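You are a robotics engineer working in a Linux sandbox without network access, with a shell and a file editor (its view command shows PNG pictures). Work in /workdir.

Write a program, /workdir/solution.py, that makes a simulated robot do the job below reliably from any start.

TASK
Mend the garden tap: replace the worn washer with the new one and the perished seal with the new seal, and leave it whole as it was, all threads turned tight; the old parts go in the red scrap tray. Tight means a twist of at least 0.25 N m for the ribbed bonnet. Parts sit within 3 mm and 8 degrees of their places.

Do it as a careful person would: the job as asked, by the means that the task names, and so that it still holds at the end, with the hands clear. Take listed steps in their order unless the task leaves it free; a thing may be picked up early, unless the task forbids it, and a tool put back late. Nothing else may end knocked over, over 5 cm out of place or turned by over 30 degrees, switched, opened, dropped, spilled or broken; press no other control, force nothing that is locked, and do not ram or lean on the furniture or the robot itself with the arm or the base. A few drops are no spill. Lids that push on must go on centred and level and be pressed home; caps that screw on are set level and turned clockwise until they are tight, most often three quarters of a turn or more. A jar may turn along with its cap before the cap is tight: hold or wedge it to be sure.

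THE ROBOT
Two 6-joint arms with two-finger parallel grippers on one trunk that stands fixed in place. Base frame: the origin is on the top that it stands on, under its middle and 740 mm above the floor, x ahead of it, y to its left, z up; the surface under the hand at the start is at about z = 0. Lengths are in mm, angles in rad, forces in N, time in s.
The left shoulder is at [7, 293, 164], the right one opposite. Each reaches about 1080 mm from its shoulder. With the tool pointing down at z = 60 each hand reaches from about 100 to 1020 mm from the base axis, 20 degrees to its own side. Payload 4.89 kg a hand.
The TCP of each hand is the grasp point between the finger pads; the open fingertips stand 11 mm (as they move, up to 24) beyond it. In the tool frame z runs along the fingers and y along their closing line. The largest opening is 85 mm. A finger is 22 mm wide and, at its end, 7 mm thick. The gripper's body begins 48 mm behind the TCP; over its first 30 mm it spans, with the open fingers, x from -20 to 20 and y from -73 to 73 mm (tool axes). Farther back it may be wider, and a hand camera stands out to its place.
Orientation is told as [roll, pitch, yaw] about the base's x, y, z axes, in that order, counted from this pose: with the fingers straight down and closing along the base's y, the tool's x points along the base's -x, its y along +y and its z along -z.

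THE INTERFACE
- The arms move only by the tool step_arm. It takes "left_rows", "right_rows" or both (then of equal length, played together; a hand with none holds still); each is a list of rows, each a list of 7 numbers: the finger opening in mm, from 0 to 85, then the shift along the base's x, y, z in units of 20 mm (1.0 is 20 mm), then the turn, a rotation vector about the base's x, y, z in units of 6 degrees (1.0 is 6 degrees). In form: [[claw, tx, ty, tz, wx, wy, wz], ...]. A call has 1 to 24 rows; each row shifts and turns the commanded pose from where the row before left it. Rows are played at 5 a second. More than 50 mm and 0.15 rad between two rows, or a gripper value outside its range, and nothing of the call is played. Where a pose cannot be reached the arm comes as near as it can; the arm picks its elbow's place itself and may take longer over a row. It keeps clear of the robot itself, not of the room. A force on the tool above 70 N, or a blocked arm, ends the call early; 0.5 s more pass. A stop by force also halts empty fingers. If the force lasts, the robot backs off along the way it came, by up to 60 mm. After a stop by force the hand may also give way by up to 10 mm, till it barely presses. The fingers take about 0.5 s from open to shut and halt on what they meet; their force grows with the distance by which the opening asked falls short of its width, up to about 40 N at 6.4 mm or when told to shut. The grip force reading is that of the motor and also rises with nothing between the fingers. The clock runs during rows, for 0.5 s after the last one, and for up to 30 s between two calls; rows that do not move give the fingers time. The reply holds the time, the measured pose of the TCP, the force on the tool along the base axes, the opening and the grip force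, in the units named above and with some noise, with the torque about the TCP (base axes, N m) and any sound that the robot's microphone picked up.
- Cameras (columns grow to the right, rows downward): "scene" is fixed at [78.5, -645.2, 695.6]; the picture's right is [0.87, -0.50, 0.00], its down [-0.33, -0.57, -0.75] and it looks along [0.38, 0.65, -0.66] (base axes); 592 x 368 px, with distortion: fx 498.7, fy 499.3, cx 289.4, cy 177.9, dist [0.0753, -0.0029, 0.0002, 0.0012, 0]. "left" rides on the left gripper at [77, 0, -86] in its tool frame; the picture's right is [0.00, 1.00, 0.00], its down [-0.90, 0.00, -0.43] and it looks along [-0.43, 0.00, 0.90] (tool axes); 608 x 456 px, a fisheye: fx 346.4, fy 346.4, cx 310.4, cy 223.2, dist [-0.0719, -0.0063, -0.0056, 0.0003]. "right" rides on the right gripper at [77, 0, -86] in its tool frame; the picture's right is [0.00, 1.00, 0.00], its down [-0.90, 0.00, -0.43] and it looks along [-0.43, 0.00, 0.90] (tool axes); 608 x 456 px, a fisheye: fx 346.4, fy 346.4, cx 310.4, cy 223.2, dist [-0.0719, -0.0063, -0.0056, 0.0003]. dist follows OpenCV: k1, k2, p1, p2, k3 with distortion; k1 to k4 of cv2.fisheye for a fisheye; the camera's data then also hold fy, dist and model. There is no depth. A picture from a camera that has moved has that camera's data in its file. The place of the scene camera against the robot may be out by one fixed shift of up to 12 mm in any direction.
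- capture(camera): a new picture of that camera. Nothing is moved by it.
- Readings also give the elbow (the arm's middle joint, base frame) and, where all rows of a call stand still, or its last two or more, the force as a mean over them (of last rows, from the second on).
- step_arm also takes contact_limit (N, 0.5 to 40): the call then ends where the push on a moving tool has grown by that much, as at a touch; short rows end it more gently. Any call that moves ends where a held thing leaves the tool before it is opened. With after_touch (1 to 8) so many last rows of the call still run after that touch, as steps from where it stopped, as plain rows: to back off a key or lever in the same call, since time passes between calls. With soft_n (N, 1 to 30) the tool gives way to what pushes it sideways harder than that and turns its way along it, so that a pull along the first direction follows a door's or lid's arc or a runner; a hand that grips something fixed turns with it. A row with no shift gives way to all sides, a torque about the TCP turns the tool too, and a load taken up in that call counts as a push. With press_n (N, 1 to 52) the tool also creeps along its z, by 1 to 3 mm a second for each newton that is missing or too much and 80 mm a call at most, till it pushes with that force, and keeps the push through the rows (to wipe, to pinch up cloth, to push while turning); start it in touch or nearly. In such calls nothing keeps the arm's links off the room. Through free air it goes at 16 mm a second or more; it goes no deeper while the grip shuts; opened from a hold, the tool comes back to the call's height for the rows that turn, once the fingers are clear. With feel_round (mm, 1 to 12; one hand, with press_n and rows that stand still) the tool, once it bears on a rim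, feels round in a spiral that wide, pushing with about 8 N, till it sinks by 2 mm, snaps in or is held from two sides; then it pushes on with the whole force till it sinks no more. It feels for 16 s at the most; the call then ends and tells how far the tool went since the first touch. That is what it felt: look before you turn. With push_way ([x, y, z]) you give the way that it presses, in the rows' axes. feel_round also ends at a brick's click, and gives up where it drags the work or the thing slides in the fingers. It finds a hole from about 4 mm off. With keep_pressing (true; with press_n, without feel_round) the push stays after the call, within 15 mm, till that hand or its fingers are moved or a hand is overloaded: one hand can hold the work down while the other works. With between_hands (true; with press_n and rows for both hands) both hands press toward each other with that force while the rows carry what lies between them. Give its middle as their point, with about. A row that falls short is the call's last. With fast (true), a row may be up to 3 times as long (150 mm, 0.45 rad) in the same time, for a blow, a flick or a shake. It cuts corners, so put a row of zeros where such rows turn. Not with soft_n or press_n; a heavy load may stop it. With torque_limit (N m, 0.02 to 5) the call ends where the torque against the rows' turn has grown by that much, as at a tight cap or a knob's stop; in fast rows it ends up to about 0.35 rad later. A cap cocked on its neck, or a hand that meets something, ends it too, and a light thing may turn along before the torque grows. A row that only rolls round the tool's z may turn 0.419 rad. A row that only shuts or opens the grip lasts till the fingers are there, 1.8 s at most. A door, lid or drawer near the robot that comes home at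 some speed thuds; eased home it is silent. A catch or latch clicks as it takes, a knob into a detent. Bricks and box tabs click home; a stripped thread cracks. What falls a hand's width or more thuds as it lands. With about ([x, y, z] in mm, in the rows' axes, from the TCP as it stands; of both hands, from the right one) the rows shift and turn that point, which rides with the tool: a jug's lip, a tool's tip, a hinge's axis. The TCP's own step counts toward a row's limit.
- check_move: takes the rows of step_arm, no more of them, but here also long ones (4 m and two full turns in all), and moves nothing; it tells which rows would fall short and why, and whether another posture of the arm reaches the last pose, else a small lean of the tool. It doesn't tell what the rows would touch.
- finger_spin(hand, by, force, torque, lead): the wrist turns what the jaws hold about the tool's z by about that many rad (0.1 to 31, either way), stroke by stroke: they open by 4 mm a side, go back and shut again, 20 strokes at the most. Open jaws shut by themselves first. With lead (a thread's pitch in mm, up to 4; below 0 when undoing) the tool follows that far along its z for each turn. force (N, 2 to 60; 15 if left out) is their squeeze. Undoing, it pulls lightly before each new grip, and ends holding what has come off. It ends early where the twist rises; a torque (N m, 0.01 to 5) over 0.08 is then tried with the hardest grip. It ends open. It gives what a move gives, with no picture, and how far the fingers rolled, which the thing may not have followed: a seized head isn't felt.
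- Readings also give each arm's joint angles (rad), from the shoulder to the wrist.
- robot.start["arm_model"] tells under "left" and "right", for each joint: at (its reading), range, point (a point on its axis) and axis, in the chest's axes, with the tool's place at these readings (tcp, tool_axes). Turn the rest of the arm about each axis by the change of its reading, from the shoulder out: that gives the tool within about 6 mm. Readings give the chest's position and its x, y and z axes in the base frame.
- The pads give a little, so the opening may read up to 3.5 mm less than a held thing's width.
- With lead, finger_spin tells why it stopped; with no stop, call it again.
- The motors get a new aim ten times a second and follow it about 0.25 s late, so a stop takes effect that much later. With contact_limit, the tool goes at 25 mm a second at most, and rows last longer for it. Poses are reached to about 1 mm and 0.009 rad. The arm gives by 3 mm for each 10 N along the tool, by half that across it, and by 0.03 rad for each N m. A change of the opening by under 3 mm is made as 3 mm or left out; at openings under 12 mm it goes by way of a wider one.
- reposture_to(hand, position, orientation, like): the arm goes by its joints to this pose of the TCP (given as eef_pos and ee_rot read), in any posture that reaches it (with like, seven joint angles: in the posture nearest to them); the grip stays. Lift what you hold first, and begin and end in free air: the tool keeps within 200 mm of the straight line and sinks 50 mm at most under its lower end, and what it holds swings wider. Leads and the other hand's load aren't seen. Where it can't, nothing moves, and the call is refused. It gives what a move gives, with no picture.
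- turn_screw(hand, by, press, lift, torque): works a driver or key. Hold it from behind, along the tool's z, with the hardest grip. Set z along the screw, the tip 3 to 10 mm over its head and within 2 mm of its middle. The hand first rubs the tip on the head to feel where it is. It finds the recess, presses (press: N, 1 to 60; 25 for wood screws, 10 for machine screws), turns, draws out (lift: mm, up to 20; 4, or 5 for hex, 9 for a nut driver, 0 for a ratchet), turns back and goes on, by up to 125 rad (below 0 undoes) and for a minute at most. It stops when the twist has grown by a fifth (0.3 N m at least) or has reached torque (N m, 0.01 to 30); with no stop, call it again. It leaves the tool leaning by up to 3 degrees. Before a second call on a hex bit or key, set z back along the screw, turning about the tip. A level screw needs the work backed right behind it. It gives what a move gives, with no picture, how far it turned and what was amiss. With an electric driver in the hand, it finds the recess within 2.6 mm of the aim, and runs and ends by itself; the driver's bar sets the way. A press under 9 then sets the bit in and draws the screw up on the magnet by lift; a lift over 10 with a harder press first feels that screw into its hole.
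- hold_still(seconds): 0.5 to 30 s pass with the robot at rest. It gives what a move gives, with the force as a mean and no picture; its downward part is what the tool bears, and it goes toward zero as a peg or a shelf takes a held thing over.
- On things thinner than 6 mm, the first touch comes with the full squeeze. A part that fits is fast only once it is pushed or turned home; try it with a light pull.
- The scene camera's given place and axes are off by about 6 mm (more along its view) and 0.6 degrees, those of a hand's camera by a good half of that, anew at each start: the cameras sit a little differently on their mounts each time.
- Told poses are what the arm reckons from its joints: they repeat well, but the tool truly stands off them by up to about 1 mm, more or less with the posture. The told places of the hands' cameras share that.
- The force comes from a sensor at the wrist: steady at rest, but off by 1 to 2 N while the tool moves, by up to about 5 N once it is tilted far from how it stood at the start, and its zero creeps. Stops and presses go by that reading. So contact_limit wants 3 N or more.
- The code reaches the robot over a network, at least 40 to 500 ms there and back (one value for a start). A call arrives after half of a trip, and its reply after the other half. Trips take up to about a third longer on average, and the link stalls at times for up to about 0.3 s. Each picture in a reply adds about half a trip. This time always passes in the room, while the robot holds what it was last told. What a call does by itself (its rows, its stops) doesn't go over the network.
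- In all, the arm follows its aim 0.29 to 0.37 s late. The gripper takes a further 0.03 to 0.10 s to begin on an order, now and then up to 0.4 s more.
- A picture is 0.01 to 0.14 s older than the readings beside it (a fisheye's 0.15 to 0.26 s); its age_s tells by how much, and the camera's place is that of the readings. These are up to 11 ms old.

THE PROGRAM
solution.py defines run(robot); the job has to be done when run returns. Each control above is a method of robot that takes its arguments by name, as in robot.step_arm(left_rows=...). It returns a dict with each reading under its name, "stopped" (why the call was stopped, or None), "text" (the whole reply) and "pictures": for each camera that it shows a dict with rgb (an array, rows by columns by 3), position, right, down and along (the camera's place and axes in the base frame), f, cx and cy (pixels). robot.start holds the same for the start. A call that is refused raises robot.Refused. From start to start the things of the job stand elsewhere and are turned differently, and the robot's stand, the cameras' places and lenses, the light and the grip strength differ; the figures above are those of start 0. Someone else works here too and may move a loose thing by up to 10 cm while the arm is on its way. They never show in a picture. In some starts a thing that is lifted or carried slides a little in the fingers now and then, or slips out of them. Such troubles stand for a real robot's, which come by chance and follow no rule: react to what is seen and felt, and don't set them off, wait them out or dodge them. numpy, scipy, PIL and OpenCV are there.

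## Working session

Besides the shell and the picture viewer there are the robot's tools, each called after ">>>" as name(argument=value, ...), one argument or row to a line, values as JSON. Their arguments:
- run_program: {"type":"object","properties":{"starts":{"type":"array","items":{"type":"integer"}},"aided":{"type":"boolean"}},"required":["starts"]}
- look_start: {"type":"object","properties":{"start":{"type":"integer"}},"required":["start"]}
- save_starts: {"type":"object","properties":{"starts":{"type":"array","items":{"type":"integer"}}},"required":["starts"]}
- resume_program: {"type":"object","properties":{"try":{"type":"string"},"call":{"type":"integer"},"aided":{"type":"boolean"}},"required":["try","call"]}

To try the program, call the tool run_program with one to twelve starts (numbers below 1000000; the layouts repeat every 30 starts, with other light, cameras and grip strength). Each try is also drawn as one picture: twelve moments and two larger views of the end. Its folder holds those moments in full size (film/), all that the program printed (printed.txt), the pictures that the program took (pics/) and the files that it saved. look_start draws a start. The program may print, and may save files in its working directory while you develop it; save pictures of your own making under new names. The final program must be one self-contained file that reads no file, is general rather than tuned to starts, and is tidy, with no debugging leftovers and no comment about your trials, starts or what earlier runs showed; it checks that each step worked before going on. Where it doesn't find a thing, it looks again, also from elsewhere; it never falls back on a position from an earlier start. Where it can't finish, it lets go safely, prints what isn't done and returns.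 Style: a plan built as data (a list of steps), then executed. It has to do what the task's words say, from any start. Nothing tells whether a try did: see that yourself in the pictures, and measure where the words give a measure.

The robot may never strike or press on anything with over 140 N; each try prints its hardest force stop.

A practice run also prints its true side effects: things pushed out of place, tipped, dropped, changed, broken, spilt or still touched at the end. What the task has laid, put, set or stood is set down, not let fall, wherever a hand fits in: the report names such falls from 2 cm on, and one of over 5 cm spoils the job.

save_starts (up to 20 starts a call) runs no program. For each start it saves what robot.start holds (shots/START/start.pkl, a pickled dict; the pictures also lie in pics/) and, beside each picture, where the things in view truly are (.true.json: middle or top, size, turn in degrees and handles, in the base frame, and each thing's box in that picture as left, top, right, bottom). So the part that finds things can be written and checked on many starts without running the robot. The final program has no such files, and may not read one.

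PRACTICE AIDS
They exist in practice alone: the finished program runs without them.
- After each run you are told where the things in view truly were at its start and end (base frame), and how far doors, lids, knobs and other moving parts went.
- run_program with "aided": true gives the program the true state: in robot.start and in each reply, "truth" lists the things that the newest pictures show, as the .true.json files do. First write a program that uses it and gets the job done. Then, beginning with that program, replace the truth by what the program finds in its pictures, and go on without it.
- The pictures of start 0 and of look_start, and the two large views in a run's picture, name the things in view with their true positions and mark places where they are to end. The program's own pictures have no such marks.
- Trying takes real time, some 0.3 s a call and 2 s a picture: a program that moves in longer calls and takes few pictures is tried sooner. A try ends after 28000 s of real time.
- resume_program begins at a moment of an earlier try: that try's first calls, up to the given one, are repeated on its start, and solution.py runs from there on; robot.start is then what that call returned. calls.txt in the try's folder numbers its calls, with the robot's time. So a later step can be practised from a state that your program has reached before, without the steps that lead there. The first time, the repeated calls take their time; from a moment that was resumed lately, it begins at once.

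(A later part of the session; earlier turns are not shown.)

>>> run_program(
  starts=[241,242,244,247,250,252,253,255,256,258,259,269],
  aided=true,
)

```text
start 241: the program ran to its end; ended at 951 s after 584 calls; force stops 0; side effects: none; picture: runs/062_start241/film.png
truly, at the start (base frame, mm): new washer middle [309.0, -267.0, 16.0], turned 117.0 degrees; new seal middle [431.0, -147.0, 21.0], turned -117.0 degrees; brass spindle middle [268.0, -100.0, 125.0], turned -90.0 degrees; ribbed bonnet middle [268.0, -100.0, 110.0], turned -90.0 degrees; blue handwheel middle [268.0, -100.0, 152.0], turned -90.0 degrees; perished seal middle [268.0, -100.0, 90.0], turned -90.0 degrees; tap scrap top [288.0, 150.0, 4.0], turned -90.0 degrees; garden tap leaflet middle [636.0, -38.0, 133.0], turned -95.0 degrees; steel parts dish middle [648.0, -620.0, 21.0], turned -90.0 degrees; red scrap tray middle [288.0, 150.0, 11.0], turned -90.0 degrees; lid middle [678.0, 380.0, 153.0], turned -90.0 degrees; single bobbin block middle [431.0, -147.0, 11.0], turned -117.0 degrees
truly, at the end (base frame, mm): new washer middle [267.0, -99.0, 104.0], turned -153.0 degrees; new seal middle [268.0, -101.0, 90.0], turned -60.0 degrees; ribbed bonnet middle [268.0, -100.0, 110.0], turned -85.0 degrees; blue handwheel middle [267.0, -100.0, 152.0], turned -90.0 degrees; worn washer middle [289.0, 178.0, 20.0], turned 165.0 degrees; perished seal middle [287.0, 125.0, 6.0], turned 104.0 degrees; tap scrap top [289.0, 147.0, 4.0], turned -90.0 degrees; single bobbin block middle [436.0, -145.0, 11.0], turned -117.0 degrees; red scrap tray middle [289.0, 147.0, 11.0], turned -90.0 degrees; garden tap leaflet middle [636.0, -38.0, 133.0], turned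 -95.0 degrees
unscrew the bonnet: the bonnet slipped out of the fingers
put the worn washer in the scrap tray: the worn washer slipped out of the fingers
hang the new seal on the neck: the new seal slipped out of the fingers
hang the new seal on the neck: the new seal is not on the neck
The tap is mended.

start 242: the program ran to its end; ended at 627 s after 379 calls; force stops 0; side effects: none; picture: runs/062_start242/film.png
truly, at the start (base frame, mm): new washer middle [378.0, -117.0, 16.0], turned -77.0 degrees; new seal middle [284.0, -216.0, 21.0], turned -117.0 degrees; brass spindle middle [268.0, -50.0, 125.0], turned -90.0 degrees; ribbed bonnet middle [268.0, -50.0, 110.0], turned -90.0 degrees; blue handwheel middle [268.0, -50.0, 152.0], turned -90.0 degrees; perished seal middle [268.0, -50.0, 90.0], turned -90.0 degrees; tap scrap top [288.0, 200.0, 4.0], turned -90.0 degrees; garden tap leaflet middle [527.0, -91.0, 133.0], turned -96.0 degrees; lid middle [678.0, 430.0, 153.0], turned -90.0 degrees; steel parts dish middle [648.0, -570.0, 21.0], turned -90.0 degrees; penetrating oil can middle [678.0, 430.0, 81.0], turned -90.0 degrees; red scrap tray middle [288.0, 200.0, 11.0], turned -90.0 degrees
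truly, at the end (base frame, mm): new washer middle [268.0, -50.0, 104.0], turned -137.0 degrees; new seal middle [268.0, -50.0, 90.0], turned -103.0 degrees; brass spindle middle [267.0, -50.0, 125.0], turned -96.0 degrees; ribbed bonnet middle [268.0, -50.0, 110.0], turned -79.0 degrees; blue handwheel middle [267.0, -50.0, 152.0], turned -89.0 degrees; worn washer middle [288.0, 229.0, 20.0], turned 0.0 degrees; perished seal middle [287.0, 175.0, 6.0], turned -153.0 degrees; tap scrap top [288.0, 200.0, 4.0], turned -90.0 degrees; single bobbin block middle [289.0, -215.0, 11.0], turned -117.0 degrees; garden tap leaflet middle [527.0, -91.0, 133.0], turned -96.0 degrees; red scrap tray middle [288.0, 200.0, 11.0], turned -90.0 degrees
unscrew the bonnet: the bonnet slipped out of the fingers
put the perished seal in the scrap tray: the old seal slipped out of the fingers
hang the new seal on the neck: the new seal slipped out of the fingers
The tap is mended.

start 244: the program ran to its end; ended at 710 s after 432 calls; force stops 0; side effects: none; picture: runs/062_start244/film.png
truly, at the start (base frame, mm): new washer middle [242.0, -179.0, 16.0], turned -129.0 degrees; new seal middle [355.0, -220.0, 21.0], turned -68.0 degrees; brass spindle middle [268.0, -50.0, 125.0], turned -90.0 degrees; ribbed bonnet middle [268.0, -50.0, 110.0], turned -90.0 degrees; blue handwheel middle [268.0, -50.0, 152.0], turned -90.0 degrees; perished seal middle [268.0, -50.0, 90.0], turned -90.0 degrees; tap scrap top [288.0, 200.0, 4.0], turned -90.0 degrees; garden tap leaflet middle [596.0, 81.0, 133.0], turned -82.0 degrees; lid middle [678.0, 430.0, 153.0], turned -90.0 degrees; single bobbin block middle [355.0, -220.0, 11.0], turned -68.0 degrees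; steel parts dish middle [648.0, -570.0, 21.0], turned -90.0 degrees; penetrating oil can middle [678.0, 430.0, 81.0], turned -90.0 degrees; red scrap tray middle [288.0, 200.0, 11.0], turned -90.0 degrees
truly, at the end (base frame, mm): new washer middle [268.0, -49.0, 104.0], turned 89.0 degrees; new seal middle [268.0, -50.0, 90.0], turned 22.0 degrees; brass spindle middle [268.0, -49.0, 125.0], turned 178.0 degrees; ribbed bonnet middle [268.0, -50.0, 110.0], turned -36.0 degrees; blue handwheel middle [268.0, -49.0, 152.0], turned -89.0 degrees; worn washer middle [287.0, 228.0, 20.0], turned 0.0 degrees; perished seal middle [289.0, 176.0, 6.0], turned 45.0 degrees; tap scrap top [287.0, 199.0, 4.0], turned -90.0 degrees; single bobbin block middle [358.0, -220.0, 11.0], turned -68.0 degrees; red scrap tray middle [287.0, 199.0, 11.0], turned -90.0 degrees; garden tap leaflet middle [596.0, 81.0, 133.0], turned -82.0 degrees
unscrew the bonnet: the bonnet slipped out of the fingers
lift out the spindle: the spindle slipped out of the fingers
put in the new washer: the new washer slipped out of the fingers
The tap is mended.

start 247: the program ran to its end; ended at 815 s after 474 calls; force stops 0; side effects: none; picture: runs/062_start247/film.png
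truly, at the start (base frame, mm): new washer middle [237.0, -224.0, 16.0], turned 35.0 degrees; new seal middle [349.0, -84.0, 21.0], turned -97.0 degrees; brass spindle middle [218.0, -50.0, 125.0], turned -90.0 degrees; ribbed bonnet middle [218.0, -50.0, 110.0], turned -90.0 degrees; blue handwheel middle [218.0, -50.0, 152.0], turned -90.0 degrees; perished seal middle [218.0, -50.0, 90.0], turned -90.0 degrees; tap scrap top [238.0, 200.0, 4.0], turned -90.0 degrees; garden tap leaflet middle [534.0, 54.0, 133.0], turned -95.0 degrees; lid middle [628.0, 430.0, 153.0], turned -90.0 degrees; steel parts dish middle [598.0, -570.0, 21.0], turned -90.0 degrees; single bobbin block middle [349.0, -84.0, 11.0], turned -97.0 degrees; penetrating oil can middle [628.0, 430.0, 81.0], turned -90.0 degrees
truly, at the end (base frame, mm): new washer middle [218.0, -49.0, 104.0], turned -160.0 degrees; new seal middle [218.0, -50.0, 90.0], turned 4.0 degrees; ribbed bonnet middle [218.0, -50.0, 110.0], turned -91.0 degrees; blue handwheel middle [218.0, -50.0, 152.0], turned -90.0 degrees; worn washer middle [240.0, 228.0, 20.0], turned -1.0 degrees; perished seal middle [237.0, 178.0, 6.0], turned 101.0 degrees; tap scrap top [238.0, 198.0, 4.0], turned -90.0 degrees; single bobbin block middle [348.0, -85.0, 11.0], turned -99.0 degrees; red scrap tray middle [238.0, 198.0, 11.0], turned -90.0 degrees; garden tap leaflet middle [534.0, 54.0, 133.0], turned -95.0 degrees
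unscrew the bonnet: the bonnet slipped out of the fingers
hang the new seal on the neck: the new seal slipped out of the fingers
put in the new washer: the new washer slipped out of the fingers
The tap is mended.

start 250: the program ran to its end; ended at 850 s after 529 calls; force stops 0; side effects: none; picture: runs/062_start250/film.png
truly, at the start (base frame, mm): new washer middle [179.0, -56.0, 16.0], turned 91.0 degrees; new seal middle [282.0, -223.0, 21.0], turned -98.0 degrees; ribbed bonnet middle [268.0, -50.0, 110.0], turned -90.0 degrees; blue handwheel middle [268.0, -50.0, 152.0], turned -90.0 degrees; perished seal middle [268.0, -50.0, 90.0], turned -90.0 degrees; tap scrap top [288.0, 200.0, 4.0], turned -90.0 degrees; garden tap leaflet middle [524.0, -55.0, 133.0], turned -86.0 degrees; single bobbin block middle [282.0, -223.0, 11.0], turned -98.0 degrees; red scrap tray middle [288.0, 200.0, 11.0], turned -90.0 degrees
truly, at the end (base frame, mm): new washer middle [268.0, -49.0, 104.0], turned 32.0 degrees; new seal middle [267.0, -50.0, 90.0], turned -153.0 degrees; ribbed bonnet middle [268.0, -50.0, 110.0], turned -54.0 degrees; blue handwheel middle [268.0, -50.0, 152.0], turned -90.0 degrees; worn washer middle [288.0, 229.0, 20.0], turned 0.0 degrees; perished seal middle [289.0, 176.0, 6.0], turned 33.0 degrees; tap scrap top [288.0, 200.0, 4.0], turned -90.0 degrees; single bobbin block middle [282.0, -223.0, 11.0], turned -98.0 degrees; garden tap leaflet middle [542.0, -54.0, 133.0], turned -83.0 degrees; red scrap tray middle [288.0, 200.0, 11.0], turned -90.0 degrees
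lift out the spindle: the spindle slipped out of the fingers
put the perished seal in the scrap tray: the old seal slipped out of the fingers
put in the new washer: the new washer slipped out of the fingers
The tap is mended.

start 252: the program ran to its end; ended at 917 s after 609 calls; force stops 0; side effects: tap seal worn on the floor; tap seal worn was dropped, not set down; picture: runs/062_start252/film.png
truly, at the start (base frame, mm): new washer middle [359.0, -17.0, 16.0], turned -109.0 degrees; new seal middle [387.0, -167.0, 21.0], turned -63.0 degrees; brass spindle middle [268.0, 0.0, 125.0], turned -90.0 degrees; ribbed bonnet middle [268.0, 0.0, 110.0], turned -90.0 degrees; blue handwheel middle [268.0, 0.0, 152.0], turned -90.0 degrees; perished seal middle [268.0, 0.0, 90.0], turned -90.0 degrees; tap scrap top [288.0, 250.0, 4.0], turned -90.0 degrees; lid middle [678.0, 480.0, 153.0], turned -90.0 degrees; garden tap leaflet middle [598.0, 31.0, 133.0], turned -94.0 degrees; penetrating oil can middle [678.0, 480.0, 81.0], turned -90.0 degrees; single bobbin block middle [387.0, -167.0, 11.0], turned -63.0 degrees; red scrap tray middle [288.0, 250.0, 11.0], turned -90.0 degrees
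truly, at the end (base frame, mm): new washer middle [359.0, -17.0, 16.0], turned -109.0 degrees; new seal middle [383.0, -168.0, 22.0], turned -64.0 degrees; brass spindle middle [364.0, 67.0, 30.0], turned 1.0 degrees; ribbed bonnet middle [172.0, 56.0, 19.0], turned 44.0 degrees; blue handwheel middle [169.0, -32.0, 11.0], turned 0.0 degrees; worn washer middle [287.0, 280.0, 20.0], turned -61.0 degrees; perished seal middle [-265.0, -2245.0, -721.0], turned 90.0 degrees; tap scrap top [288.0, 250.0, 4.0], turned -90.0 degrees; garden tap leaflet middle [598.0, 31.0, 133.0], turned -94.0 degrees; single bobbin block middle [387.0, -167.0, 11.0], turned -63.0 degrees
unscrew the bonnet: the bonnet slipped out of the fingers
take out the worn washer and ease the new seal up on its bobbin: the worn washer slipped out of the fingers
take out the worn washer and ease the new seal up on its bobbin: the worn washer slipped out of the fingers
take out the worn washer and ease the new seal up on its bobbin: the worn washer slipped out of the fingers
put the perished seal in the scrap tray: the old seal slipped out of the fingers
put the perished seal in the scrap tray: the old seal is not to be seen
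put the perished seal in the scrap tray: the old seal is not to be seen
put the perished seal in the scrap tray: the old seal is not to be seen
Not done: put the perished seal in the scrap tray; hang the new seal on the neck; put in the new washer; lay the new seal on its seat; put the spindle back; screw the bonnet on tight; press the handwheel on; take the hand clear

start 253: the program ran to its end; ended at 658 s after 399 calls; force stops 0; side effects: none; picture: runs/062_start253/film.png
truly, at the start (base frame, mm): new washer middle [353.0, -29.0, 16.0], turned 37.0 degrees; new seal middle [248.0, -195.0, 21.0], turned -92.0 degrees; brass spindle middle [268.0, -50.0, 125.0], turned -90.0 degrees; ribbed bonnet middle [268.0, -50.0, 110.0], turned -90.0 degrees; blue handwheel middle [268.0, -50.0, 152.0], turned -90.0 degrees; perished seal middle [268.0, -50.0, 90.0], turned -90.0 degrees; tap scrap top [288.0, 200.0, 4.0], turned -90.0 degrees; garden tap leaflet middle [504.0, -183.0, 133.0], turned -93.0 degrees; lid middle [678.0, 430.0, 153.0], turned -90.0 degrees; steel parts dish middle [648.0, -570.0, 21.0], turned -90.0 degrees; penetrating oil can middle [678.0, 430.0, 81.0], turned -90.0 degrees; red scrap tray middle [288.0, 200.0, 11.0], turned -90.0 degrees
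truly, at the end (base frame, mm): new washer middle [268.0, -50.0, 104.0], turned -22.0 degrees; new seal middle [268.0, -51.0, 90.0], turned -7.0 degrees; ribbed bonnet middle [268.0, -50.0, 110.0], turned -52.0 degrees; blue handwheel middle [268.0, -50.0, 152.0], turned -90.0 degrees; worn washer middle [289.0, 228.0, 20.0], turned 0.0 degrees; perished seal middle [288.0, 177.0, 6.0], turned -61.0 degrees; tap scrap top [288.0, 200.0, 4.0], turned -90.0 degrees; single bobbin block middle [253.0, -194.0, 11.0], turned -92.0 degrees; garden tap leaflet middle [504.0, -183.0, 133.0], turned -93.0 degrees; red scrap tray middle [288.0, 200.0, 11.0], turned -90.0 degrees
unscrew the bonnet: the bonnet slipped out of the fingers
lift out the spindle: the spindle slipped out of the fingers
put the perished seal in the scrap tray: the old seal slipped out of the fingers
The tap is mended.

start 255: the program ran to its end; ended at 1076 s after 750 calls; force stops 0; side effects: none; picture: runs/062_start255/film.png
truly, at the start (base frame, mm): new washer middle [186.0, -113.0, 16.0], turned 81.0 degrees; new seal middle [338.0, -335.0, 21.0], turned -106.0 degrees; brass spindle middle [268.0, -150.0, 125.0], turned -90.0 degrees; ribbed bonnet middle [268.0, -150.0, 110.0], turned -90.0 degrees; blue handwheel middle [268.0, -150.0, 152.0], turned -90.0 degrees; perished seal middle [268.0, -150.0, 90.0], turned -90.0 degrees; tap scrap top [288.0, 100.0, 4.0], turned -90.0 degrees; garden tap leaflet middle [578.0, -227.0, 133.0], turned -77.0 degrees; lid middle [678.0, 330.0, 153.0], turned -90.0 degrees; single bobbin block middle [338.0, -335.0, 11.0], turned -106.0 degrees; steel parts dish middle [648.0, -670.0, 21.0], turned -90.0 degrees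; penetrating oil can middle [678.0, 330.0, 81.0], turned -90.0 degrees
truly, at the end (base frame, mm): new washer middle [186.0, -113.0, 16.0], turned 81.0 degrees; new seal middle [335.0, -332.0, 22.0], turned -106.0 degrees; brass spindle middle [173.0, -28.0, 30.0], turned -4.0 degrees; ribbed bonnet middle [365.0, -208.0, 19.0], turned 103.0 degrees; blue handwheel middle [368.0, -116.0, 11.0], turned -30.0 degrees; worn washer middle [288.0, 132.0, 20.0], turned -150.0 degrees; perished seal middle [272.0, -134.0, 94.0], turned -133.0 degrees; tap scrap top [288.0, 100.0, 4.0], turned -90.0 degrees; garden tap leaflet middle [578.0, -227.0, 133.0], turned -77.0 degrees; red scrap tray middle [288.0, 100.0, 11.0], turned -90.0 degrees
unscrew the bonnet: the bonnet slipped out of the fingers
take out the worn washer and ease the new seal up on its bobbin: the worn washer slipped out of the fingers
take out the worn washer and ease the new seal up on its bobbin: the worn washer slipped out of the fingers
put the perished seal in the scrap tray: the old seal slipped out of the fingers
put the perished seal in the scrap tray: the old seal is not to be seen
put the perished seal in the scrap tray: the old seal is not to be seen
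put the perished seal in the scrap tray: the old seal is not to be seen
Not done: put the perished seal in the scrap tray; hang the new seal on the neck; put in the new washer; lay the new seal on its seat; put the spindle back; screw the bonnet on tight; press the handwheel on; take the hand clear

start 256: the program ran to its end; ended at 792 s after 634 calls; force stops 0; side effects: none; picture: runs/062_start256/film.png
truly, at the start (base frame, mm): new washer middle [284.0, -44.0, 16.0], turned 87.0 degrees; new seal middle [240.0, -174.0, 21.0], turned -127.0 degrees; ribbed bonnet middle [168.0, -50.0, 110.0], turned -90.0 degrees; blue handwheel middle [168.0, -50.0, 152.0], turned -90.0 degrees; perished seal middle [168.0, -50.0, 90.0], turned -90.0 degrees; tap scrap top [188.0, 200.0, 4.0], turned -90.0 degrees; garden tap leaflet middle [503.0, -80.0, 133.0], turned -83.0 degrees; lid middle [578.0, 430.0, 153.0], turned -90.0 degrees; penetrating oil can middle [578.0, 430.0, 81.0], turned -90.0 degrees; steel parts dish middle [548.0, -570.0, 21.0], turned -90.0 degrees
truly, at the end (base frame, mm): new washer middle [201.0, -45.0, 26.0], turned 110.0 degrees; new seal middle [168.0, -52.0, 99.0], turned -44.0 degrees; brass spindle middle [287.0, 120.0, 30.0], turned 0.0 degrees; ribbed bonnet middle [329.0, -116.0, 19.0], turned 59.0 degrees; blue handwheel middle [256.0, 39.0, 11.0], turned -60.0 degrees; worn washer middle [187.0, 230.0, 20.0], turned -164.0 degrees; perished seal middle [187.0, 176.0, 6.0], turned -170.0 degrees; tap scrap top [188.0, 200.0, 4.0], turned -90.0 degrees; single bobbin block middle [235.0, -175.0, 11.0], turned -127.0 degrees; red scrap tray middle [188.0, 200.0, 11.0], turned -90.0 degrees;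 garden tap leaflet middle [503.0, -80.0, 133.0], turned -83.0 degrees
unscrew the bonnet: the bonnet slipped out of the fingers
put the perished seal in the scrap tray: the old seal slipped out of the fingers
hang the new seal on the neck: the new seal slipped out of the fingers
put in the new washer: the new washer slipped out of the fingers
put in the new washer: the new washer could not be picked up
put in the new washer: the new washer could not be picked up
put in the new washer: the new washer could not be picked up
Not done: put in the new washer; lay the new seal on its seat; put the spindle back; screw the bonnet on tight; press the handwheel on; take the hand clear

start 258: the program ran to its end; ended at 870 s after 534 calls; force stops 0; side effects: none; picture: runs/062_start258/film.png
truly, at the start (base frame, mm): new washer middle [108.0, -96.0, 16.0], turned -71.0 degrees; new seal middle [357.0, -189.0, 21.0], turned -102.0 degrees; ribbed bonnet middle [268.0, 0.0, 110.0], turned -90.0 degrees; blue handwheel middle [268.0, 0.0, 152.0], turned -90.0 degrees; perished seal middle [268.0, 0.0, 90.0], turned -90.0 degrees; tap scrap top [288.0, 250.0, 4.0], turned -90.0 degrees; garden tap leaflet middle [544.0, 98.0, 133.0], turned -88.0 degrees; single bobbin block middle [357.0, -189.0, 11.0], turned -102.0 degrees; lid middle [678.0, 480.0, 153.0], turned -90.0 degrees; penetrating oil can middle [678.0, 480.0, 81.0], turned -90.0 degrees; red scrap tray middle [288.0, 250.0, 11.0], turned -90.0 degrees
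truly, at the end (base frame, mm): new washer middle [268.0, 1.0, 104.0], turned -30.0 degrees; new seal middle [268.0, 0.0, 90.0], turned -154.0 degrees; ribbed bonnet middle [268.0, 0.0, 110.0], turned -98.0 degrees; blue handwheel middle [268.0, 0.0, 152.0], turned -90.0 degrees; worn washer middle [288.0, 277.0, 20.0], turned 0.0 degrees; perished seal middle [288.0, 225.0, 6.0], turned 121.0 degrees; tap scrap top [288.0, 249.0, 4.0], turned -90.0 degrees; single bobbin block middle [362.0, -192.0, 11.0], turned -102.0 degrees; garden tap leaflet middle [544.0, 98.0, 133.0], turned -88.0 degrees; red scrap tray middle [288.0, 249.0, 11.0], turned -90.0 degrees
hang the new seal on the neck: the new seal slipped out of the fingers
put in the new washer: the new washer slipped out of the fingers
put the spindle back: the spindle slipped out of the fingers
put the spindle back: row 5 steps farther than a row can; nothing moved
The tap is mended.

start 259: the program ran to its end; ended at 359 s after 283 calls; force stops 0; side effects: none; picture: runs/062_start259/film.png
truly, at the start (base frame, mm): new washer middle [369.0, -114.0, 16.0], turned -168.0 degrees; new seal middle [321.0, -332.0, 21.0], turned -97.0 degrees; ribbed bonnet middle [268.0, -150.0, 110.0], turned -90.0 degrees; blue handwheel middle [268.0, -150.0, 152.0], turned -90.0 degrees; perished seal middle [268.0, -150.0, 90.0], turned -90.0 degrees; tap scrap top [288.0, 100.0, 4.0], turned -90.0 degrees; garden tap leaflet middle [556.0, -256.0, 133.0], turned -99.0 degrees
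truly, at the end (base frame, mm): 
unscrew the bonnet: the bonnet slipped out of the fingers
unscrew the bonnet: the bonnet is not to be seen
unscrew the bonnet: the bonnet is not to be seen
unscrew the bonnet: the bonnet is not to be seen
Not done: unscrew the bonnet; lift out the spindle; take out the worn washer and ease the new seal up on its bobbin; put the worn washer in the scrap tray; put the perished seal in the scrap tray; hang the new seal on the neck; put in the new washer; lay the new seal on its seat; put the spindle back; screw the bonnet on tight; press the handwheel on; take the hand clear

start 269: the program ran to its end; ended at 1279 s after 743 calls; force stops 0; side effects: tap scrap was pushed out of place; picture: runs/062_start269/film.png
truly, at the start (base frame, mm): new washer middle [397.0, -203.0, 16.0], turned 33.0 degrees; new seal middle [238.0, -329.0, 21.0], turned -128.0 degrees; brass spindle middle [218.0, -150.0, 125.0], turned -90.0 degrees; ribbed bonnet middle [218.0, -150.0, 110.0], turned -90.0 degrees; blue handwheel middle [218.0, -150.0, 152.0], turned -90.0 degrees; perished seal middle [218.0, -150.0, 90.0], turned -90.0 degrees; tap scrap top [311.0, -141.0, 4.0], turned 85.0 degrees; garden tap leaflet middle [578.0, -84.0, 133.0], turned -82.0 degrees; steel parts dish middle [598.0, -670.0, 21.0], turned -90.0 degrees
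truly, at the end (base frame, mm): new washer middle [218.0, -149.0, 104.0], turned -8.0 degrees; new seal middle [218.0, -150.0, 90.0], turned -68.0 degrees; ribbed bonnet middle [218.0, -150.0, 110.0], turned 2.0 degrees; blue handwheel middle [219.0, -149.0, 152.0], turned -90.0 degrees; worn washer middle [441.0, -126.0, 12.0], turned 88.0 degrees; perished seal middle [384.0, -159.0, 6.0], turned -71.0 degrees; tap scrap top [412.0, -130.0, 4.0], turned -161.0 degrees; single bobbin block middle [258.0, -324.0, 11.0], turned -130.0 degrees; red scrap tray middle [412.0, -130.0, 11.0], turned -161.0 degrees; garden tap leaflet middle [579.0, -84.0, 133.0], turned -82.0 degrees
take out the worn washer and ease the new seal up on its bobbin: the worn washer slipped out of the fingers
put in the new washer: the new washer slipped out of the fingers
put in the new washer: the arm did not get there
screw the bonnet on tight: the bonnet slipped out of the fingers
The tap is mended.
```

```bash
cd /workdir; ls; wc -l src/*.py; cat mk.sh; ls runs 2>/dev/null | tail -5; ls -d */ | head -50
```

```text
__pycache__
dev
mk.sh
pics
runs
shots
solution.py
src
src_v1
src_v2
start0
v
  185 src/a_hand.py
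  337 src/b_view.py
   50 src/c_parts.py
   18 src/d1.py
  595 src/d_bench.py
  460 src/e_repair.py
   82 src/wrap.py
   11 src/x0.py
   31 src/x1.py
   36 src/x2.py
   16 src/x3.py
   19 src/x4.py
 1840 total
#!/bin/bash
# mk.sh [dev files...]: development build; mk.sh final: the clean program
cd /workdir/src
if [ "$1" = final ]; then cat [a-f]_*.py > ../solution.py; else cat [a-f]_*.py "$@" wrap.py > ../solution.py; fi
python -m py_compile ../solution.py && python -m pyflakes ../solution.py 2>/dev/null | head
062_start255
062_start256
062_start258
062_start259
062_start269
__pycache__/
dev/
pics/
runs/
shots/
src/
src_v1/
src_v2/
start0/
v/
```

```bash
cd /workdir; cat src/a_hand.py src/b_view.py
```

```text
"""Mends the garden tap with the right arm and its camera.

Lengths are in mm, angles in rad, forces in N. The tap is stripped from the top down, the old
washer and seal go to the scrap tray, the new ones go in, and the tap is closed again.
"""
from dataclasses import dataclass, replace
from itertools import chain

import cv2
import numpy as np
from scipy import ndimage
from scipy.optimize import least_squares
from scipy.spatial.transform import Rotation

AHEAD, LEFT, UP = np.eye(3)
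LEVEL = (AHEAD, LEFT)


class Trouble(Exception):
    """A step did not work."""


# ------------------------------------------------------------------------------------ geometry

def unit(angle):
    return np.array([np.cos(angle), np.sin(angle), 0.0])


def bearing(vector):
    return np.arctan2(vector[1], vector[0])


def at(point, z):
    return np.array([point[0], point[1], z], float)


def apart(first, second):
    """The distance between two points as seen from above."""
    return np.hypot(first[0] - second[0], first[1] - second[1])


def wrap(angle, period=2 * np.pi):
    return (angle + period / 2) % period - period / 2


def leaning(lean):
    """The rotation about a level axis that a two-number lean stands for."""
    return Rotation.from_rotvec([lean[0], lean[1], 0.0])


def lean_of(axis):
    """The lean that takes the upright to this axis."""
    side = np.cross(UP, axis)[:2]
    size = np.linalg.norm(side)
    return side * np.arctan2(size, axis[2]) / size if size > 1e-9 else np.array([np.pi * (axis[2] < 0), 0.0])


def tilt_of(axis):
    return np.linalg.norm(lean_of(axis))


def tipped(towards, angle):
    """The upright, tipped by an angle towards a level direction."""
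    return UP * np.cos(angle) + towards * np.sin(angle)


def pose(point, yaw, axis=UP):
    """A hand pose: x, y, z, the roll about the fingers, and the lean of the wrist over them."""
    return np.array([*point, yaw, *lean_of(axis)], float)


def turn_of(where):
    return leaning(where[4:]) * Rotation.from_rotvec(UP * where[3])


def pose_from(point, turn, near_yaw):
    axis = turn.apply(UP)
    yaw = (leaning(lean_of(axis)).inv() * turn).as_rotvec()[2]
    return pose(point, near_yaw + wrap(yaw - near_yaw), axis)


def shifted(where, shift, roll=0.0):
    return where + np.array([*shift, roll, 0.0, 0.0])


def at_height(where, z):
    return shifted(where, UP * (z - where[2]))


def line(start, goal, step=45.0, swing=0.14):
    """Poses from start to goal, at most step mm and swing rad apart."""
    span = goal - start
    count = int(np.ceil(max(np.linalg.norm(span[:3]) / step, np.linalg.norm(span[3:]) / swing, 1)))
    return [start + span * k / count for k in range(1, count + 1)]


def block(origin, way, ends, half_width, heights):
    """Points on the edges of a box that runs along a level direction."""
    return np.array([at(origin + along * unit(way) + across * unit(way + np.pi / 2), z) for z in heights
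                     for along in np.linspace(*ends, 7) for across in np.linspace(-half_width, half_width, 3)])


def fingertip(opening):
    """How far the fingertips stand beyond the TCP."""
    return np.interp(opening, [8, 20, 38, 45, 60, 85], [24.6, 24.1, 22.8, 21.7, 19.0, 11.0])


# ---------------------------------------------------------------------------------------- arm

class Hand:
    """One arm: keeps its commanded pose (aim) and turns poses into rows."""

    def __init__(self, robot, side):
        self.robot, self.side = robot, side
        self.aim = np.zeros(6)
        self.read(robot.start, trust=1.0)
        self.opening = min(85.0, self.width)

    def read(self, reply, trust):
        """Takes in a reply; trust is how far the aim is drawn to the measured pose."""
        self.stopped, self.text = reply["stopped"], reply["text"]
        self.width = reply[f"{self.side}_width"]
        self.force = np.array(reply[f"{self.side}_wrist_force"])
        self.torque = np.array(reply[f"{self.side}_torque"])
        self.point = np.array(reply[f"{self.side}_eef_pos"])
        self.turn = Rotation.from_euler("xyz", reply[f"{self.side}_ee_rot"])
        self.pose = pose_from(self.point, self.turn, self.aim[3])
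        self.aim = self.aim + trust * (self.pose - self.aim)

    def rows(self, poses):
        rows, last = [], self.aim
        for where in poses:
            turn = (turn_of(where) * turn_of(last).inv()).as_rotvec() / np.radians(6)
            rows.append([float(v) for v in (self.opening, *(where[:3] - last[:3]) / 20, *turn)])
            last = where
        return {f"{self.side}_rows": rows}

    def play(self, poses, free=False, **options):
        """Runs a row for each pose and tells whether it got to the last; free: it ends touching nothing."""
        heard = ""
        for first in range(0, len(poses), 24):
            part, yaw = poses[first:first + 24], self.aim[3]
            reply = self.robot.step_arm(**self.rows(part), **options)
            short = bool(reply["stopped"]) or "out of reach" in reply["text"]
            self.aim = np.array(part[-1], float)
            if short:
                self.aim[3] = (yaw + self.aim[3]) / 2
            self.read(reply, trust=1.0 if short else 0.5 if free else 0.0)
            self.text = heard = heard + self.text
            if short:
                return False
        return True

    def move(self, goal, step=45.0, swing=0.14, rest=0, **options):
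        return self.play(line(self.aim, goal, step, swing) + [goal] * rest, **options)

    def lift(self, height, step=45.0, **options):
        return self.move(shifted(self.aim, UP * height), step, **options)

    def roll(self, angle, rise=0.0, swing=0.39, **options):
        return self.move(shifted(self.aim, UP * rise, angle), swing=swing, **options)

    def touches(self, goal, step=2.0, limit=3.0):
        """Moves gently towards a pose and tells whether it met something."""
        self.move(goal, step, contact_limit=limit)
        return bool(self.stopped)

    def grip(self, opening, rows=2):
        self.opening = opening
        self.play([self.aim] * rows)

    def reaches(self, *waypoints):
        poses = [self.aim]
        for goal in waypoints:
            poses += line(poses[-1], goal, step=400.0, swing=1.0)
        return "fall short" not in self.robot.check_move(**self.rows(poses[1:]))["text"]

    def fingers(self):
        """The corners of both fingers, which hide what lies behind them."""
        inner, tip = self.width / 2, fingertip(self.width)
        corners = np.array([(x, y, z) for x in (-11.5, 11.5) for y in (inner - 0.5, inner + 9) for z in (-tip - 0.5, 30)])
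        return [self.point + self.turn.apply(corners * [1, side, 1]) for side in (1, -1)]

    def picture(self):
        return self.robot.capture(camera=self.side)["pictures"][self.side]


# ------------------------------------------------------------------------------------- vision

ROUND = np.array([unit(angle) for angle in np.arange(12) * np.pi / 6])


class View:
    """One picture of the hand's camera, balanced so that the bench is neutral grey.

    fingers and woods are point sets whose convex hulls hold the fingers and the wooden things."""

    def __init__(self, picture, mount, fingers=(), woods=()):
        self.picture, self.fingers, self.woods = picture, fingers, woods
        self.lens = (np.array([picture["f"], picture["fy"]]), np.array([picture["cx"], picture["cy"]]))
        self.remount(mount)
        raw = cv2.GaussianBlur(picture["rgb"].astype(np.float32), (0, 0), 0.7)
        top, low = raw.max(axis=2), raw.min(axis=2)
        plain = (top > 0.5 * np.percentile(top, 80)) & (top - low < 0.3 * top) & (top < 250)
        plain[:len(plain) // 8] = plain[-len(plain) // 3:] = False
        self.rgb = raw / np.median(raw[plain] if plain.any() else raw.reshape(-1, 3), axis=0)
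        self.light = self.rgb.max(axis=2)
        self.masks = {}

    def remount(self, mount):
        """Applies a correction of the camera's mount: a shift and a turn in its own axes."""
        told = np.array([self.picture[key] for key in ("right", "down", "along")], float).T
        self.origin = np.array(self.picture["position"]) + told @ mount[:3]
        self.axes = told @ Rotation.from_rotvec(mount[3:]).as_matrix()

    def bend(self, angle):
        return angle * np.polyval([*self.picture["dist"][::-1], 1.0], angle * angle)

    def project(self, points):
        local = (np.asarray(points, float) - self.origin) @ self.axes
        side = np.maximum(np.hypot(local[..., 0], local[..., 1]), 1e-9)
        angle = np.arctan2(side, local[..., 2])
        bent = np.where(angle < 1.2, self.bend(angle), angle)
        return local[..., :2] * (bent / side)[..., None] * self.lens[0] + self.lens[1]

    def on_level(self, pixels, z):
        """The points at height z that these pixels show."""
        flat = (np.asarray(pixels, float) - self.lens[1]) / self.lens[0]
        bent = np.maximum(np.linalg.norm(flat, axis=-1, keepdims=True), 1e-9)
        angles = np.linspace(0, 1.2, 400)
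        angle = np.interp(bent, self.bend(angles), angles)
        rays = np.concatenate([flat / bent * np.sin(angle), np.cos(angle)], axis=-1) @ self.axes.T
        return self.origin + rays * (z - self.origin[2]) / np.minimum(rays[..., 2:], -1e-3)

    def read(self, image, points):
        pixels = self.project(points)
        return ndimage.map_coordinates(np.float32(image), [pixels[..., 1], pixels[..., 0]], order=0)

    def shows(self, colour, points):
        """Which of the points fall on this colour."""
        return self.read(self.mask(colour), points) > 0

    def shows_bore(self, middle):
        """Whether a level face is much darker at its middle than further out."""
        return np.median(self.read(self.light, middle + 2 * ROUND)) < 0.6 * np.median(self.read(self.light, middle + 12 * ROUND))

    def covered(self, pieces):
        return draw(self, pieces, (0, 0, *self.light.shape[::-1])) > 0

    def blobs(self, colour, but=()):
        """The outlines of this colour's patches, without what these pieces cover."""
        mask = self.mask(colour) & ~grow(self.covered(but), 2)
        joined = cv2.morphologyEx(np.uint8(mask), cv2.MORPH_CLOSE, np.ones((3, 3)))
        outlines = cv2.findContours(joined, cv2.RETR_EXTERNAL, cv2.CHAIN_APPROX_NONE)[0]
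        return [outline[:, 0] for outline in outlines if len(outline) > 16]

    def mask(self, colour):
        if colour not in self.masks:
            self.masks[colour] = self.classify(colour)
        return self.masks[colour]

    def classify(self, colour):
        """The pixels that are red, blue, green, warm (wood or brass), brass, dark, dull (grey-brown) or bare."""
        red, green, blue = np.moveaxis(self.rgb, 2, 0)
        scale = self.light + 0.15
        redness = (red - green - 0.8 * np.maximum(green - blue, 0)) / scale
        if colour == "red":
            return redness > 0.17
        if colour == "blue":
            return (blue - green) / scale > 0.13
        if colour == "green":
            return ((green - red) / scale > 0.06) & (green > blue)
        if colour == "warm":
            around = cv2.medianBlur(np.uint8(np.clip(self.light * 100, 0, 255)), 61) / 100
            glare = (self.light > 1.2 * np.maximum(around, 0.8)) & (red > 1.02 * blue)
            yellow = (red + green) / 2 - blue > 0.2 * scale
            return (ndimage.binary_fill_holes(yellow) & (self.light > 1.0) | yellow | glare) & (redness < 0.17)
        if colour == "brass":
            brass, depth = self.mask("warm").copy(), (red - blue) / (red + 0.05)
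            for wood in (grow(self.covered([piece]), 3) & brass for piece in self.woods):
                deep = depth > np.percentile(depth[wood], 35) + 0.12 if wood.any() else wood
                brass &= ~wood | cv2.morphologyEx(np.uint8(deep), cv2.MORPH_CLOSE, np.ones((5, 5))).astype(bool)
            return brass
        if colour == "dark":
            return self.light < 0.4
        if colour == "dull":
            warmth = (red - blue) / (self.light + 0.1)
            around = cv2.medianBlur(np.uint8(np.clip(warmth * 200 + 50, 0, 255)), 25) / 200 - 0.25
            thin = (np.abs(warmth - around) > 0.06) & (ndimage.gaussian_gradient_magnitude(warmth, 1.0) < 0.035)
            dull = (warmth > 0.08) & (warmth < 0.29) & (red > green) & (self.light > 0.25)
            on_red = (cv2.medianBlur(np.uint8(self.mask("red")), 41) > 0) & ndimage.binary_fill_holes(self.mask("red"))
            return np.where(on_red, (redness < 0.33) & (red > green), dull & thin | ndimage.binary_opening(dull, np.ones((4, 4))))
        plain = self.light - self.rgb.min(axis=2) < 0.2 * scale
        edges = ndimage.gaussian_gradient_magnitude(np.log(scale), 1.2) > 0.022
        regions, _ = ndimage.label(~grow(edges | ~plain | (self.light < 0.22), 5))
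        sizes = np.bincount(regions.ravel())
        return grow((sizes > 0.04 * regions.size)[regions] & (regions > 0), 6)


class Lathe:
    """A turned part, given by its outline: (radius, height over its foot); rests: the tilts it can lie at."""

    give = 2.2

    def __init__(self, colour, outline, rests=(0.0,)):
        self.colour, self.outline, self.rests = colour, np.array(outline, float), rests
        self.radius, self.height = self.outline.max(axis=0)

    def rise(self, tilt):
        """The height of the foot over what the part rests on."""
        return max(*self.outline @ [np.sin(tilt), -np.cos(tilt)], 0.0)

    def guesses(self, views, spot, floor):
        """Feet and axes of the ways in which the part may rest at a spot."""
        for tilt in self.rests:
            for way in np.arange(12 if 0.1 < tilt < 3.0 else 1) * np.pi / 6:
                axis = tipped(unit(way), tilt)
                yield at(spot - self.height / 2 * axis, floor + self.rise(tilt)), axis

    def pieces(self, foot, axis, eye):
        """Point sets whose convex hulls make up the part."""
        rim = leaning(lean_of(axis)).apply([unit(a) for a in np.arange(32) * np.pi / 16])
        circles = foot + self.outline[:, None, :1] * rim + self.outline[:, None, 1:] * axis
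        return np.concatenate([circles[:-1], circles[1:]], axis=1)


class Ring:
    """A round seal; its foot is its centre."""

    middle, cord, radius, height, give, rests = 16.8, 2.2, 19.0, 0.0, 4.2, (0.0,)

    def __init__(self, colour):
        self.colour = colour

    def rise(self, tilt):
        return self.cord + self.middle * np.sin(tilt)

    def guesses(self, views, spot, floor):
        """For the ring lying flat or leaning, the centres near a spot that put most of its cord on its colour."""
        centres = at(spot, 0.0) + np.mgrid[-36:37:2, -36:37:2, floor / 2 + 2:floor / 2 + 21:4.5].reshape(3, -1).T
        for axis in [UP] + [tipped(way, tilt) for way in ROUND[::2] for tilt in (0.45, 1.0)]:
            spokes = leaning(lean_of(axis)).apply(ROUND)
            hits = sum(weight * view.shows(self.colour, centres[:, None] + radius * spokes).sum(axis=1)
                       for view in views for radius, weight in [(11.0, -0.5), (self.middle, 1.0), (23.0, -0.5)])
            yield centres[np.argmax(hits)], axis

    def pieces(self, foot, axis, eye):
        line = foot + self.middle * leaning(lean_of(axis)).apply([unit(a) for a in np.arange(25) * np.pi / 12])
        sight = (eye - foot) / np.linalg.norm(eye - foot)
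        disc = self.cord * leaning(lean_of(sight)).apply(ROUND)
        circles = line[:, None] + disc
        return np.concatenate([circles[:-1], circles[1:]], axis=1)


def draw(view, pieces, box):
    """How much of each pixel in the box the pieces cover."""
    left, top, right, bottom = box
    fine = np.zeros((3 * (bottom - top), 3 * (right - left)), np.uint8)
    for piece in pieces:
        corners = ((view.project(piece) - [left, top]) * 3 + 1) * 16
        cv2.fillConvexPoly(fine, cv2.convexHull(np.int32(np.round(corners))), 255, shift=4)
    return cv2.resize(fine, (right - left, bottom - top), interpolation=cv2.INTER_AREA) / np.float32(255)


def grow(mask, pixels):
    return cv2.dilate(np.uint8(mask), cv2.getStructuringElement(cv2.MORPH_ELLIPSE, (2 * pixels + 1,) * 2)) > 0


class Window:
    """The piece of a view round a shape: its pixels of the shape's colour, and those that tell anything."""

    def __init__(self, view, shape, foot, axis, hidden, margin):
        self.view, self.shape = view, shape
        pixels = view.project(shape.pieces(foot, axis, view.origin)).reshape(-1, 2)
        low = np.maximum(pixels.min(axis=0) - margin, 0).astype(int)
        high = np.minimum(pixels.max(axis=0) + margin, view.light.shape[::-1]).astype(int)
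        self.box, self.usable = (*low, *high), bool(np.all(high - low >= 2 * margin))
        if self.usable:
            inside = np.s_[low[1]:high[1], low[0]:high[0]]
            unknown = grow(view.mask("dark")[inside], 1) | (draw(view, [*view.fingers, *hidden], self.box) > 0)
            self.colour = view.mask(shape.colour)[inside]
            if shape.colour == "brass":
                unknown |= view.mask("red")[inside] & grow(self.colour, 2)
            self.known = self.colour | ~unknown

    def cover(self, foot, axis):
        return draw(self.view, self.shape.pieces(foot, axis, self.view.origin), self.box)

    def terms(self, here, nudged, blur):
        """Blurred images: the change with each nudge, the change with a swelling, and the misfit."""
        cover = self.cover(*here)
        foreign = self.colour & ~grow(cover > 0.5, int(3 * blur + 2))
        weight = self.known & ~grow(foreign, int(3 * blur + 3))
        images = [self.cover(*ahead) - self.cover(*back) for ahead, back in nudged]
        images += [cv2.dilate(cover, cv2.getStructuringElement(cv2.MORPH_ELLIPSE, (3, 3))) - cover, self.colour - cover]
        return np.array([cv2.GaussianBlur(image * weight, (0, 0), blur).ravel() for image in images], float)

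    def tally(self, foot, axis):
        inside = self.cover(foot, axis) > 0.5
        band = grow(inside, 7) & ~grow(inside, 3) & self.known
        shown = inside & self.known
        either = shown | grow(inside, 7) & self.colour
        counted = (inside, shown, shown & grow(self.colour, 1), band, band & ~self.colour, shown & self.colour, either)
        return np.array([np.sum(pixels) for pixels in counted])


class Fit:
    """The pose in which a shape covers the pixels of its colour best, in one view or several.

    The shape may move along `shifts` and turn about `tilts`; `hidden` are pieces that may cover it.
    seen: the share of it that can show; score: the share of that which has its colour;
    alone: the share of its surroundings which has not; overlap: how far shape and colour coincide."""

    def __init__(self, views, shape, foot, axis=UP, shifts=LEVEL, tilts=(), hidden=(), blurs=(3.0, 1.2)):
        self.views, self.shape, self.shifts, self.tilts = views, shape, shifts, tilts
        self.foot, self.axis = np.array(foot, float), np.array(axis, float)
        windows = [Window(view, shape, self.foot, self.axis, hidden, 9 + 4 * blurs[0]) for view in views]
        windows = [window for window in windows if window.usable]
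        if windows and len(shifts) + len(tilts):
            for blur in blurs:
                self.descend(windows, blur)
        inside, shown, coloured, band, clear, both, either = sum((w.tally(self.foot, self.axis) for w in windows), np.zeros(7))
        self.seen, self.alone, self.overlap = shown / max(inside, 1), clear / max(band, 1), both / max(either, 1)
        self.score = coloured / shown if self.seen > 0.2 else 0.0

    def moved(self, step):
        """Foot and axis after a step, all of whose numbers are in mm."""
        half = self.shape.height / 2
        turn = sum((s * t for s, t in zip(step[len(self.shifts):], self.tilts)), np.zeros(3))
        axis = Rotation.from_rotvec(turn / max(half, self.shape.radius)).apply(self.axis)
        return self.foot + half * (self.axis - axis) + sum(s * d for s, d in zip(step, self.shifts)), axis

    def descend(self, windows, blur):
        """Gauss-Newton steps; one more unknown takes up the swelling of blurred colour."""
        count = len(self.shifts) + len(self.tilts)
        pixel = np.linalg.norm(self.foot - self.views[0].origin) / self.views[0].lens[0][0]
        for _ in range(12):
            nudged = [(self.moved(nudge), self.moved(-nudge)) for nudge in np.eye(count) * pixel / 2]
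            terms = np.hstack([window.terms((self.foot, self.axis), nudged, blur) for window in windows])
            normal = terms[:-1] @ terms[:-1].T
            damping = 3e-4 * np.trace(normal) / count + 0.02
            step = np.linalg.solve(normal + damping * np.eye(count + 1), terms[:-1] @ terms[-1])[:count]
            step *= min(1.0, 3 * blur / max(np.abs(step).max(), 1e-9))
            self.foot, self.axis = self.moved(step * pixel)
            if np.abs(step).max() < 0.04 * blur:
                break

    @property
    def middle(self):
        return self.foot + self.axis * self.shape.height / 2

    @property
    def tilt(self):
        return tilt_of(self.axis)

    @property
    def merit(self):
        return self.score * self.alone


def candidates(view, shape, z):
    """Fits of the shape, standing at height z, to each patch of its colour and about its size."""
    fits = []
    for outline in view.blobs(shape.colour):
        foot = at(view.on_level(outline.mean(axis=0), z + shape.height / 3), z)
        model = view.project(shape.pieces(foot, UP, view.origin)).reshape(-1, 2)
        areas = [cv2.contourArea(cv2.convexHull(np.float32(points))) for points in (outline, model)]
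        if 0.55 * areas[1] < areas[0] < 1.3 * areas[1] + 1.5 * len(outline) and apart(foot, view.origin) < 500:
            fit = Fit([view], shape, foot)
            if fit.score > 0.88 and fit.alone > 0.85 and fit.seen > 0.7:
                fits.append(fit)
    return fits


def agreed(fits, within):
    """The place that most views agree on; printed look-alikes shift from view to view."""
    groups = [[other for other in fits if apart(other.foot, fit.foot) < within] for fit in fits]
    best = max(groups, key=lambda group: sum(fit.merit - 0.6 for fit in group), default=[])
    return np.median([fit.foot for fit in best], axis=0) if len(best) >= 2 else None


def board_heading(views, centre, ends, half_width):
    """The direction of a wooden board that runs between two distances from the centre."""
    def outline(margin):
        along = np.linspace(ends[0] - margin, ends[1] + margin, 25)
        across = np.linspace(-half_width - margin, half_width + margin, 12)
        return np.array([(a, b) for a in along for b in across[[0, -1]]] + [(a, b) for a in along[[0, -1]] for b in across])

    angles, scores = np.radians(np.arange(-180, 180)), 0.0
    frames = np.array([[unit(a), unit(a + np.pi / 2)] for a in angles])
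    for view in views:
        for margin in (-5, -3, -1, 1, 3, 5):
            scores = scores - np.sign(margin) * view.shows("warm", centre + outline(margin) @ frames).mean(axis=1)
    return angles[np.argmax(ndimage.gaussian_filter1d(scores, 2, mode="wrap"))]


def tray_in(view):
    """The middle of the red tray and the direction of its long side, if all of it shows."""
    for outline in view.blobs("red"):
        rim = np.float32(view.on_level(outline, TRAY_RIM - 3)[:, :2])
        middle, sides, angle = cv2.minAreaRect(rim)
        if np.allclose(sorted(sides), [92, 132], atol=11) and cv2.contourArea(rim) > 0.85 * np.prod(sides):
            return at(middle, TRAY_FLOOR), np.radians(angle + 90 * (sides[0] < sides[1]))
    return None


def calibrate(fits, mount):
    """The camera's mount and the place of a part that was fitted in several views."""
    pixels = [fit.views[0].project(fit.middle) for fit in fits]
    z = fits[0].middle[2]

    def misfit(values):
        errors = [values[:3] / 3.0, values[3:6] / 0.006]
        for fit, pixel in zip(fits, pixels):
            fit.views[0].remount(values[:6])
            errors.append((fit.views[0].project(at(values[6:], z)) - pixel) / 0.4)
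        return np.concatenate(errors)

    guess = np.concatenate([mount, np.median([fit.foot[:2] for fit in fits], axis=0)])
    best = least_squares(misfit, guess, x_scale=[1, 1, 1, 0.003, 0.003, 0.003, 1, 1], loss="soft_l1", f_scale=2.0).x
    misfit(best)
    return best[:6], at(best[6:], 0.0)
```

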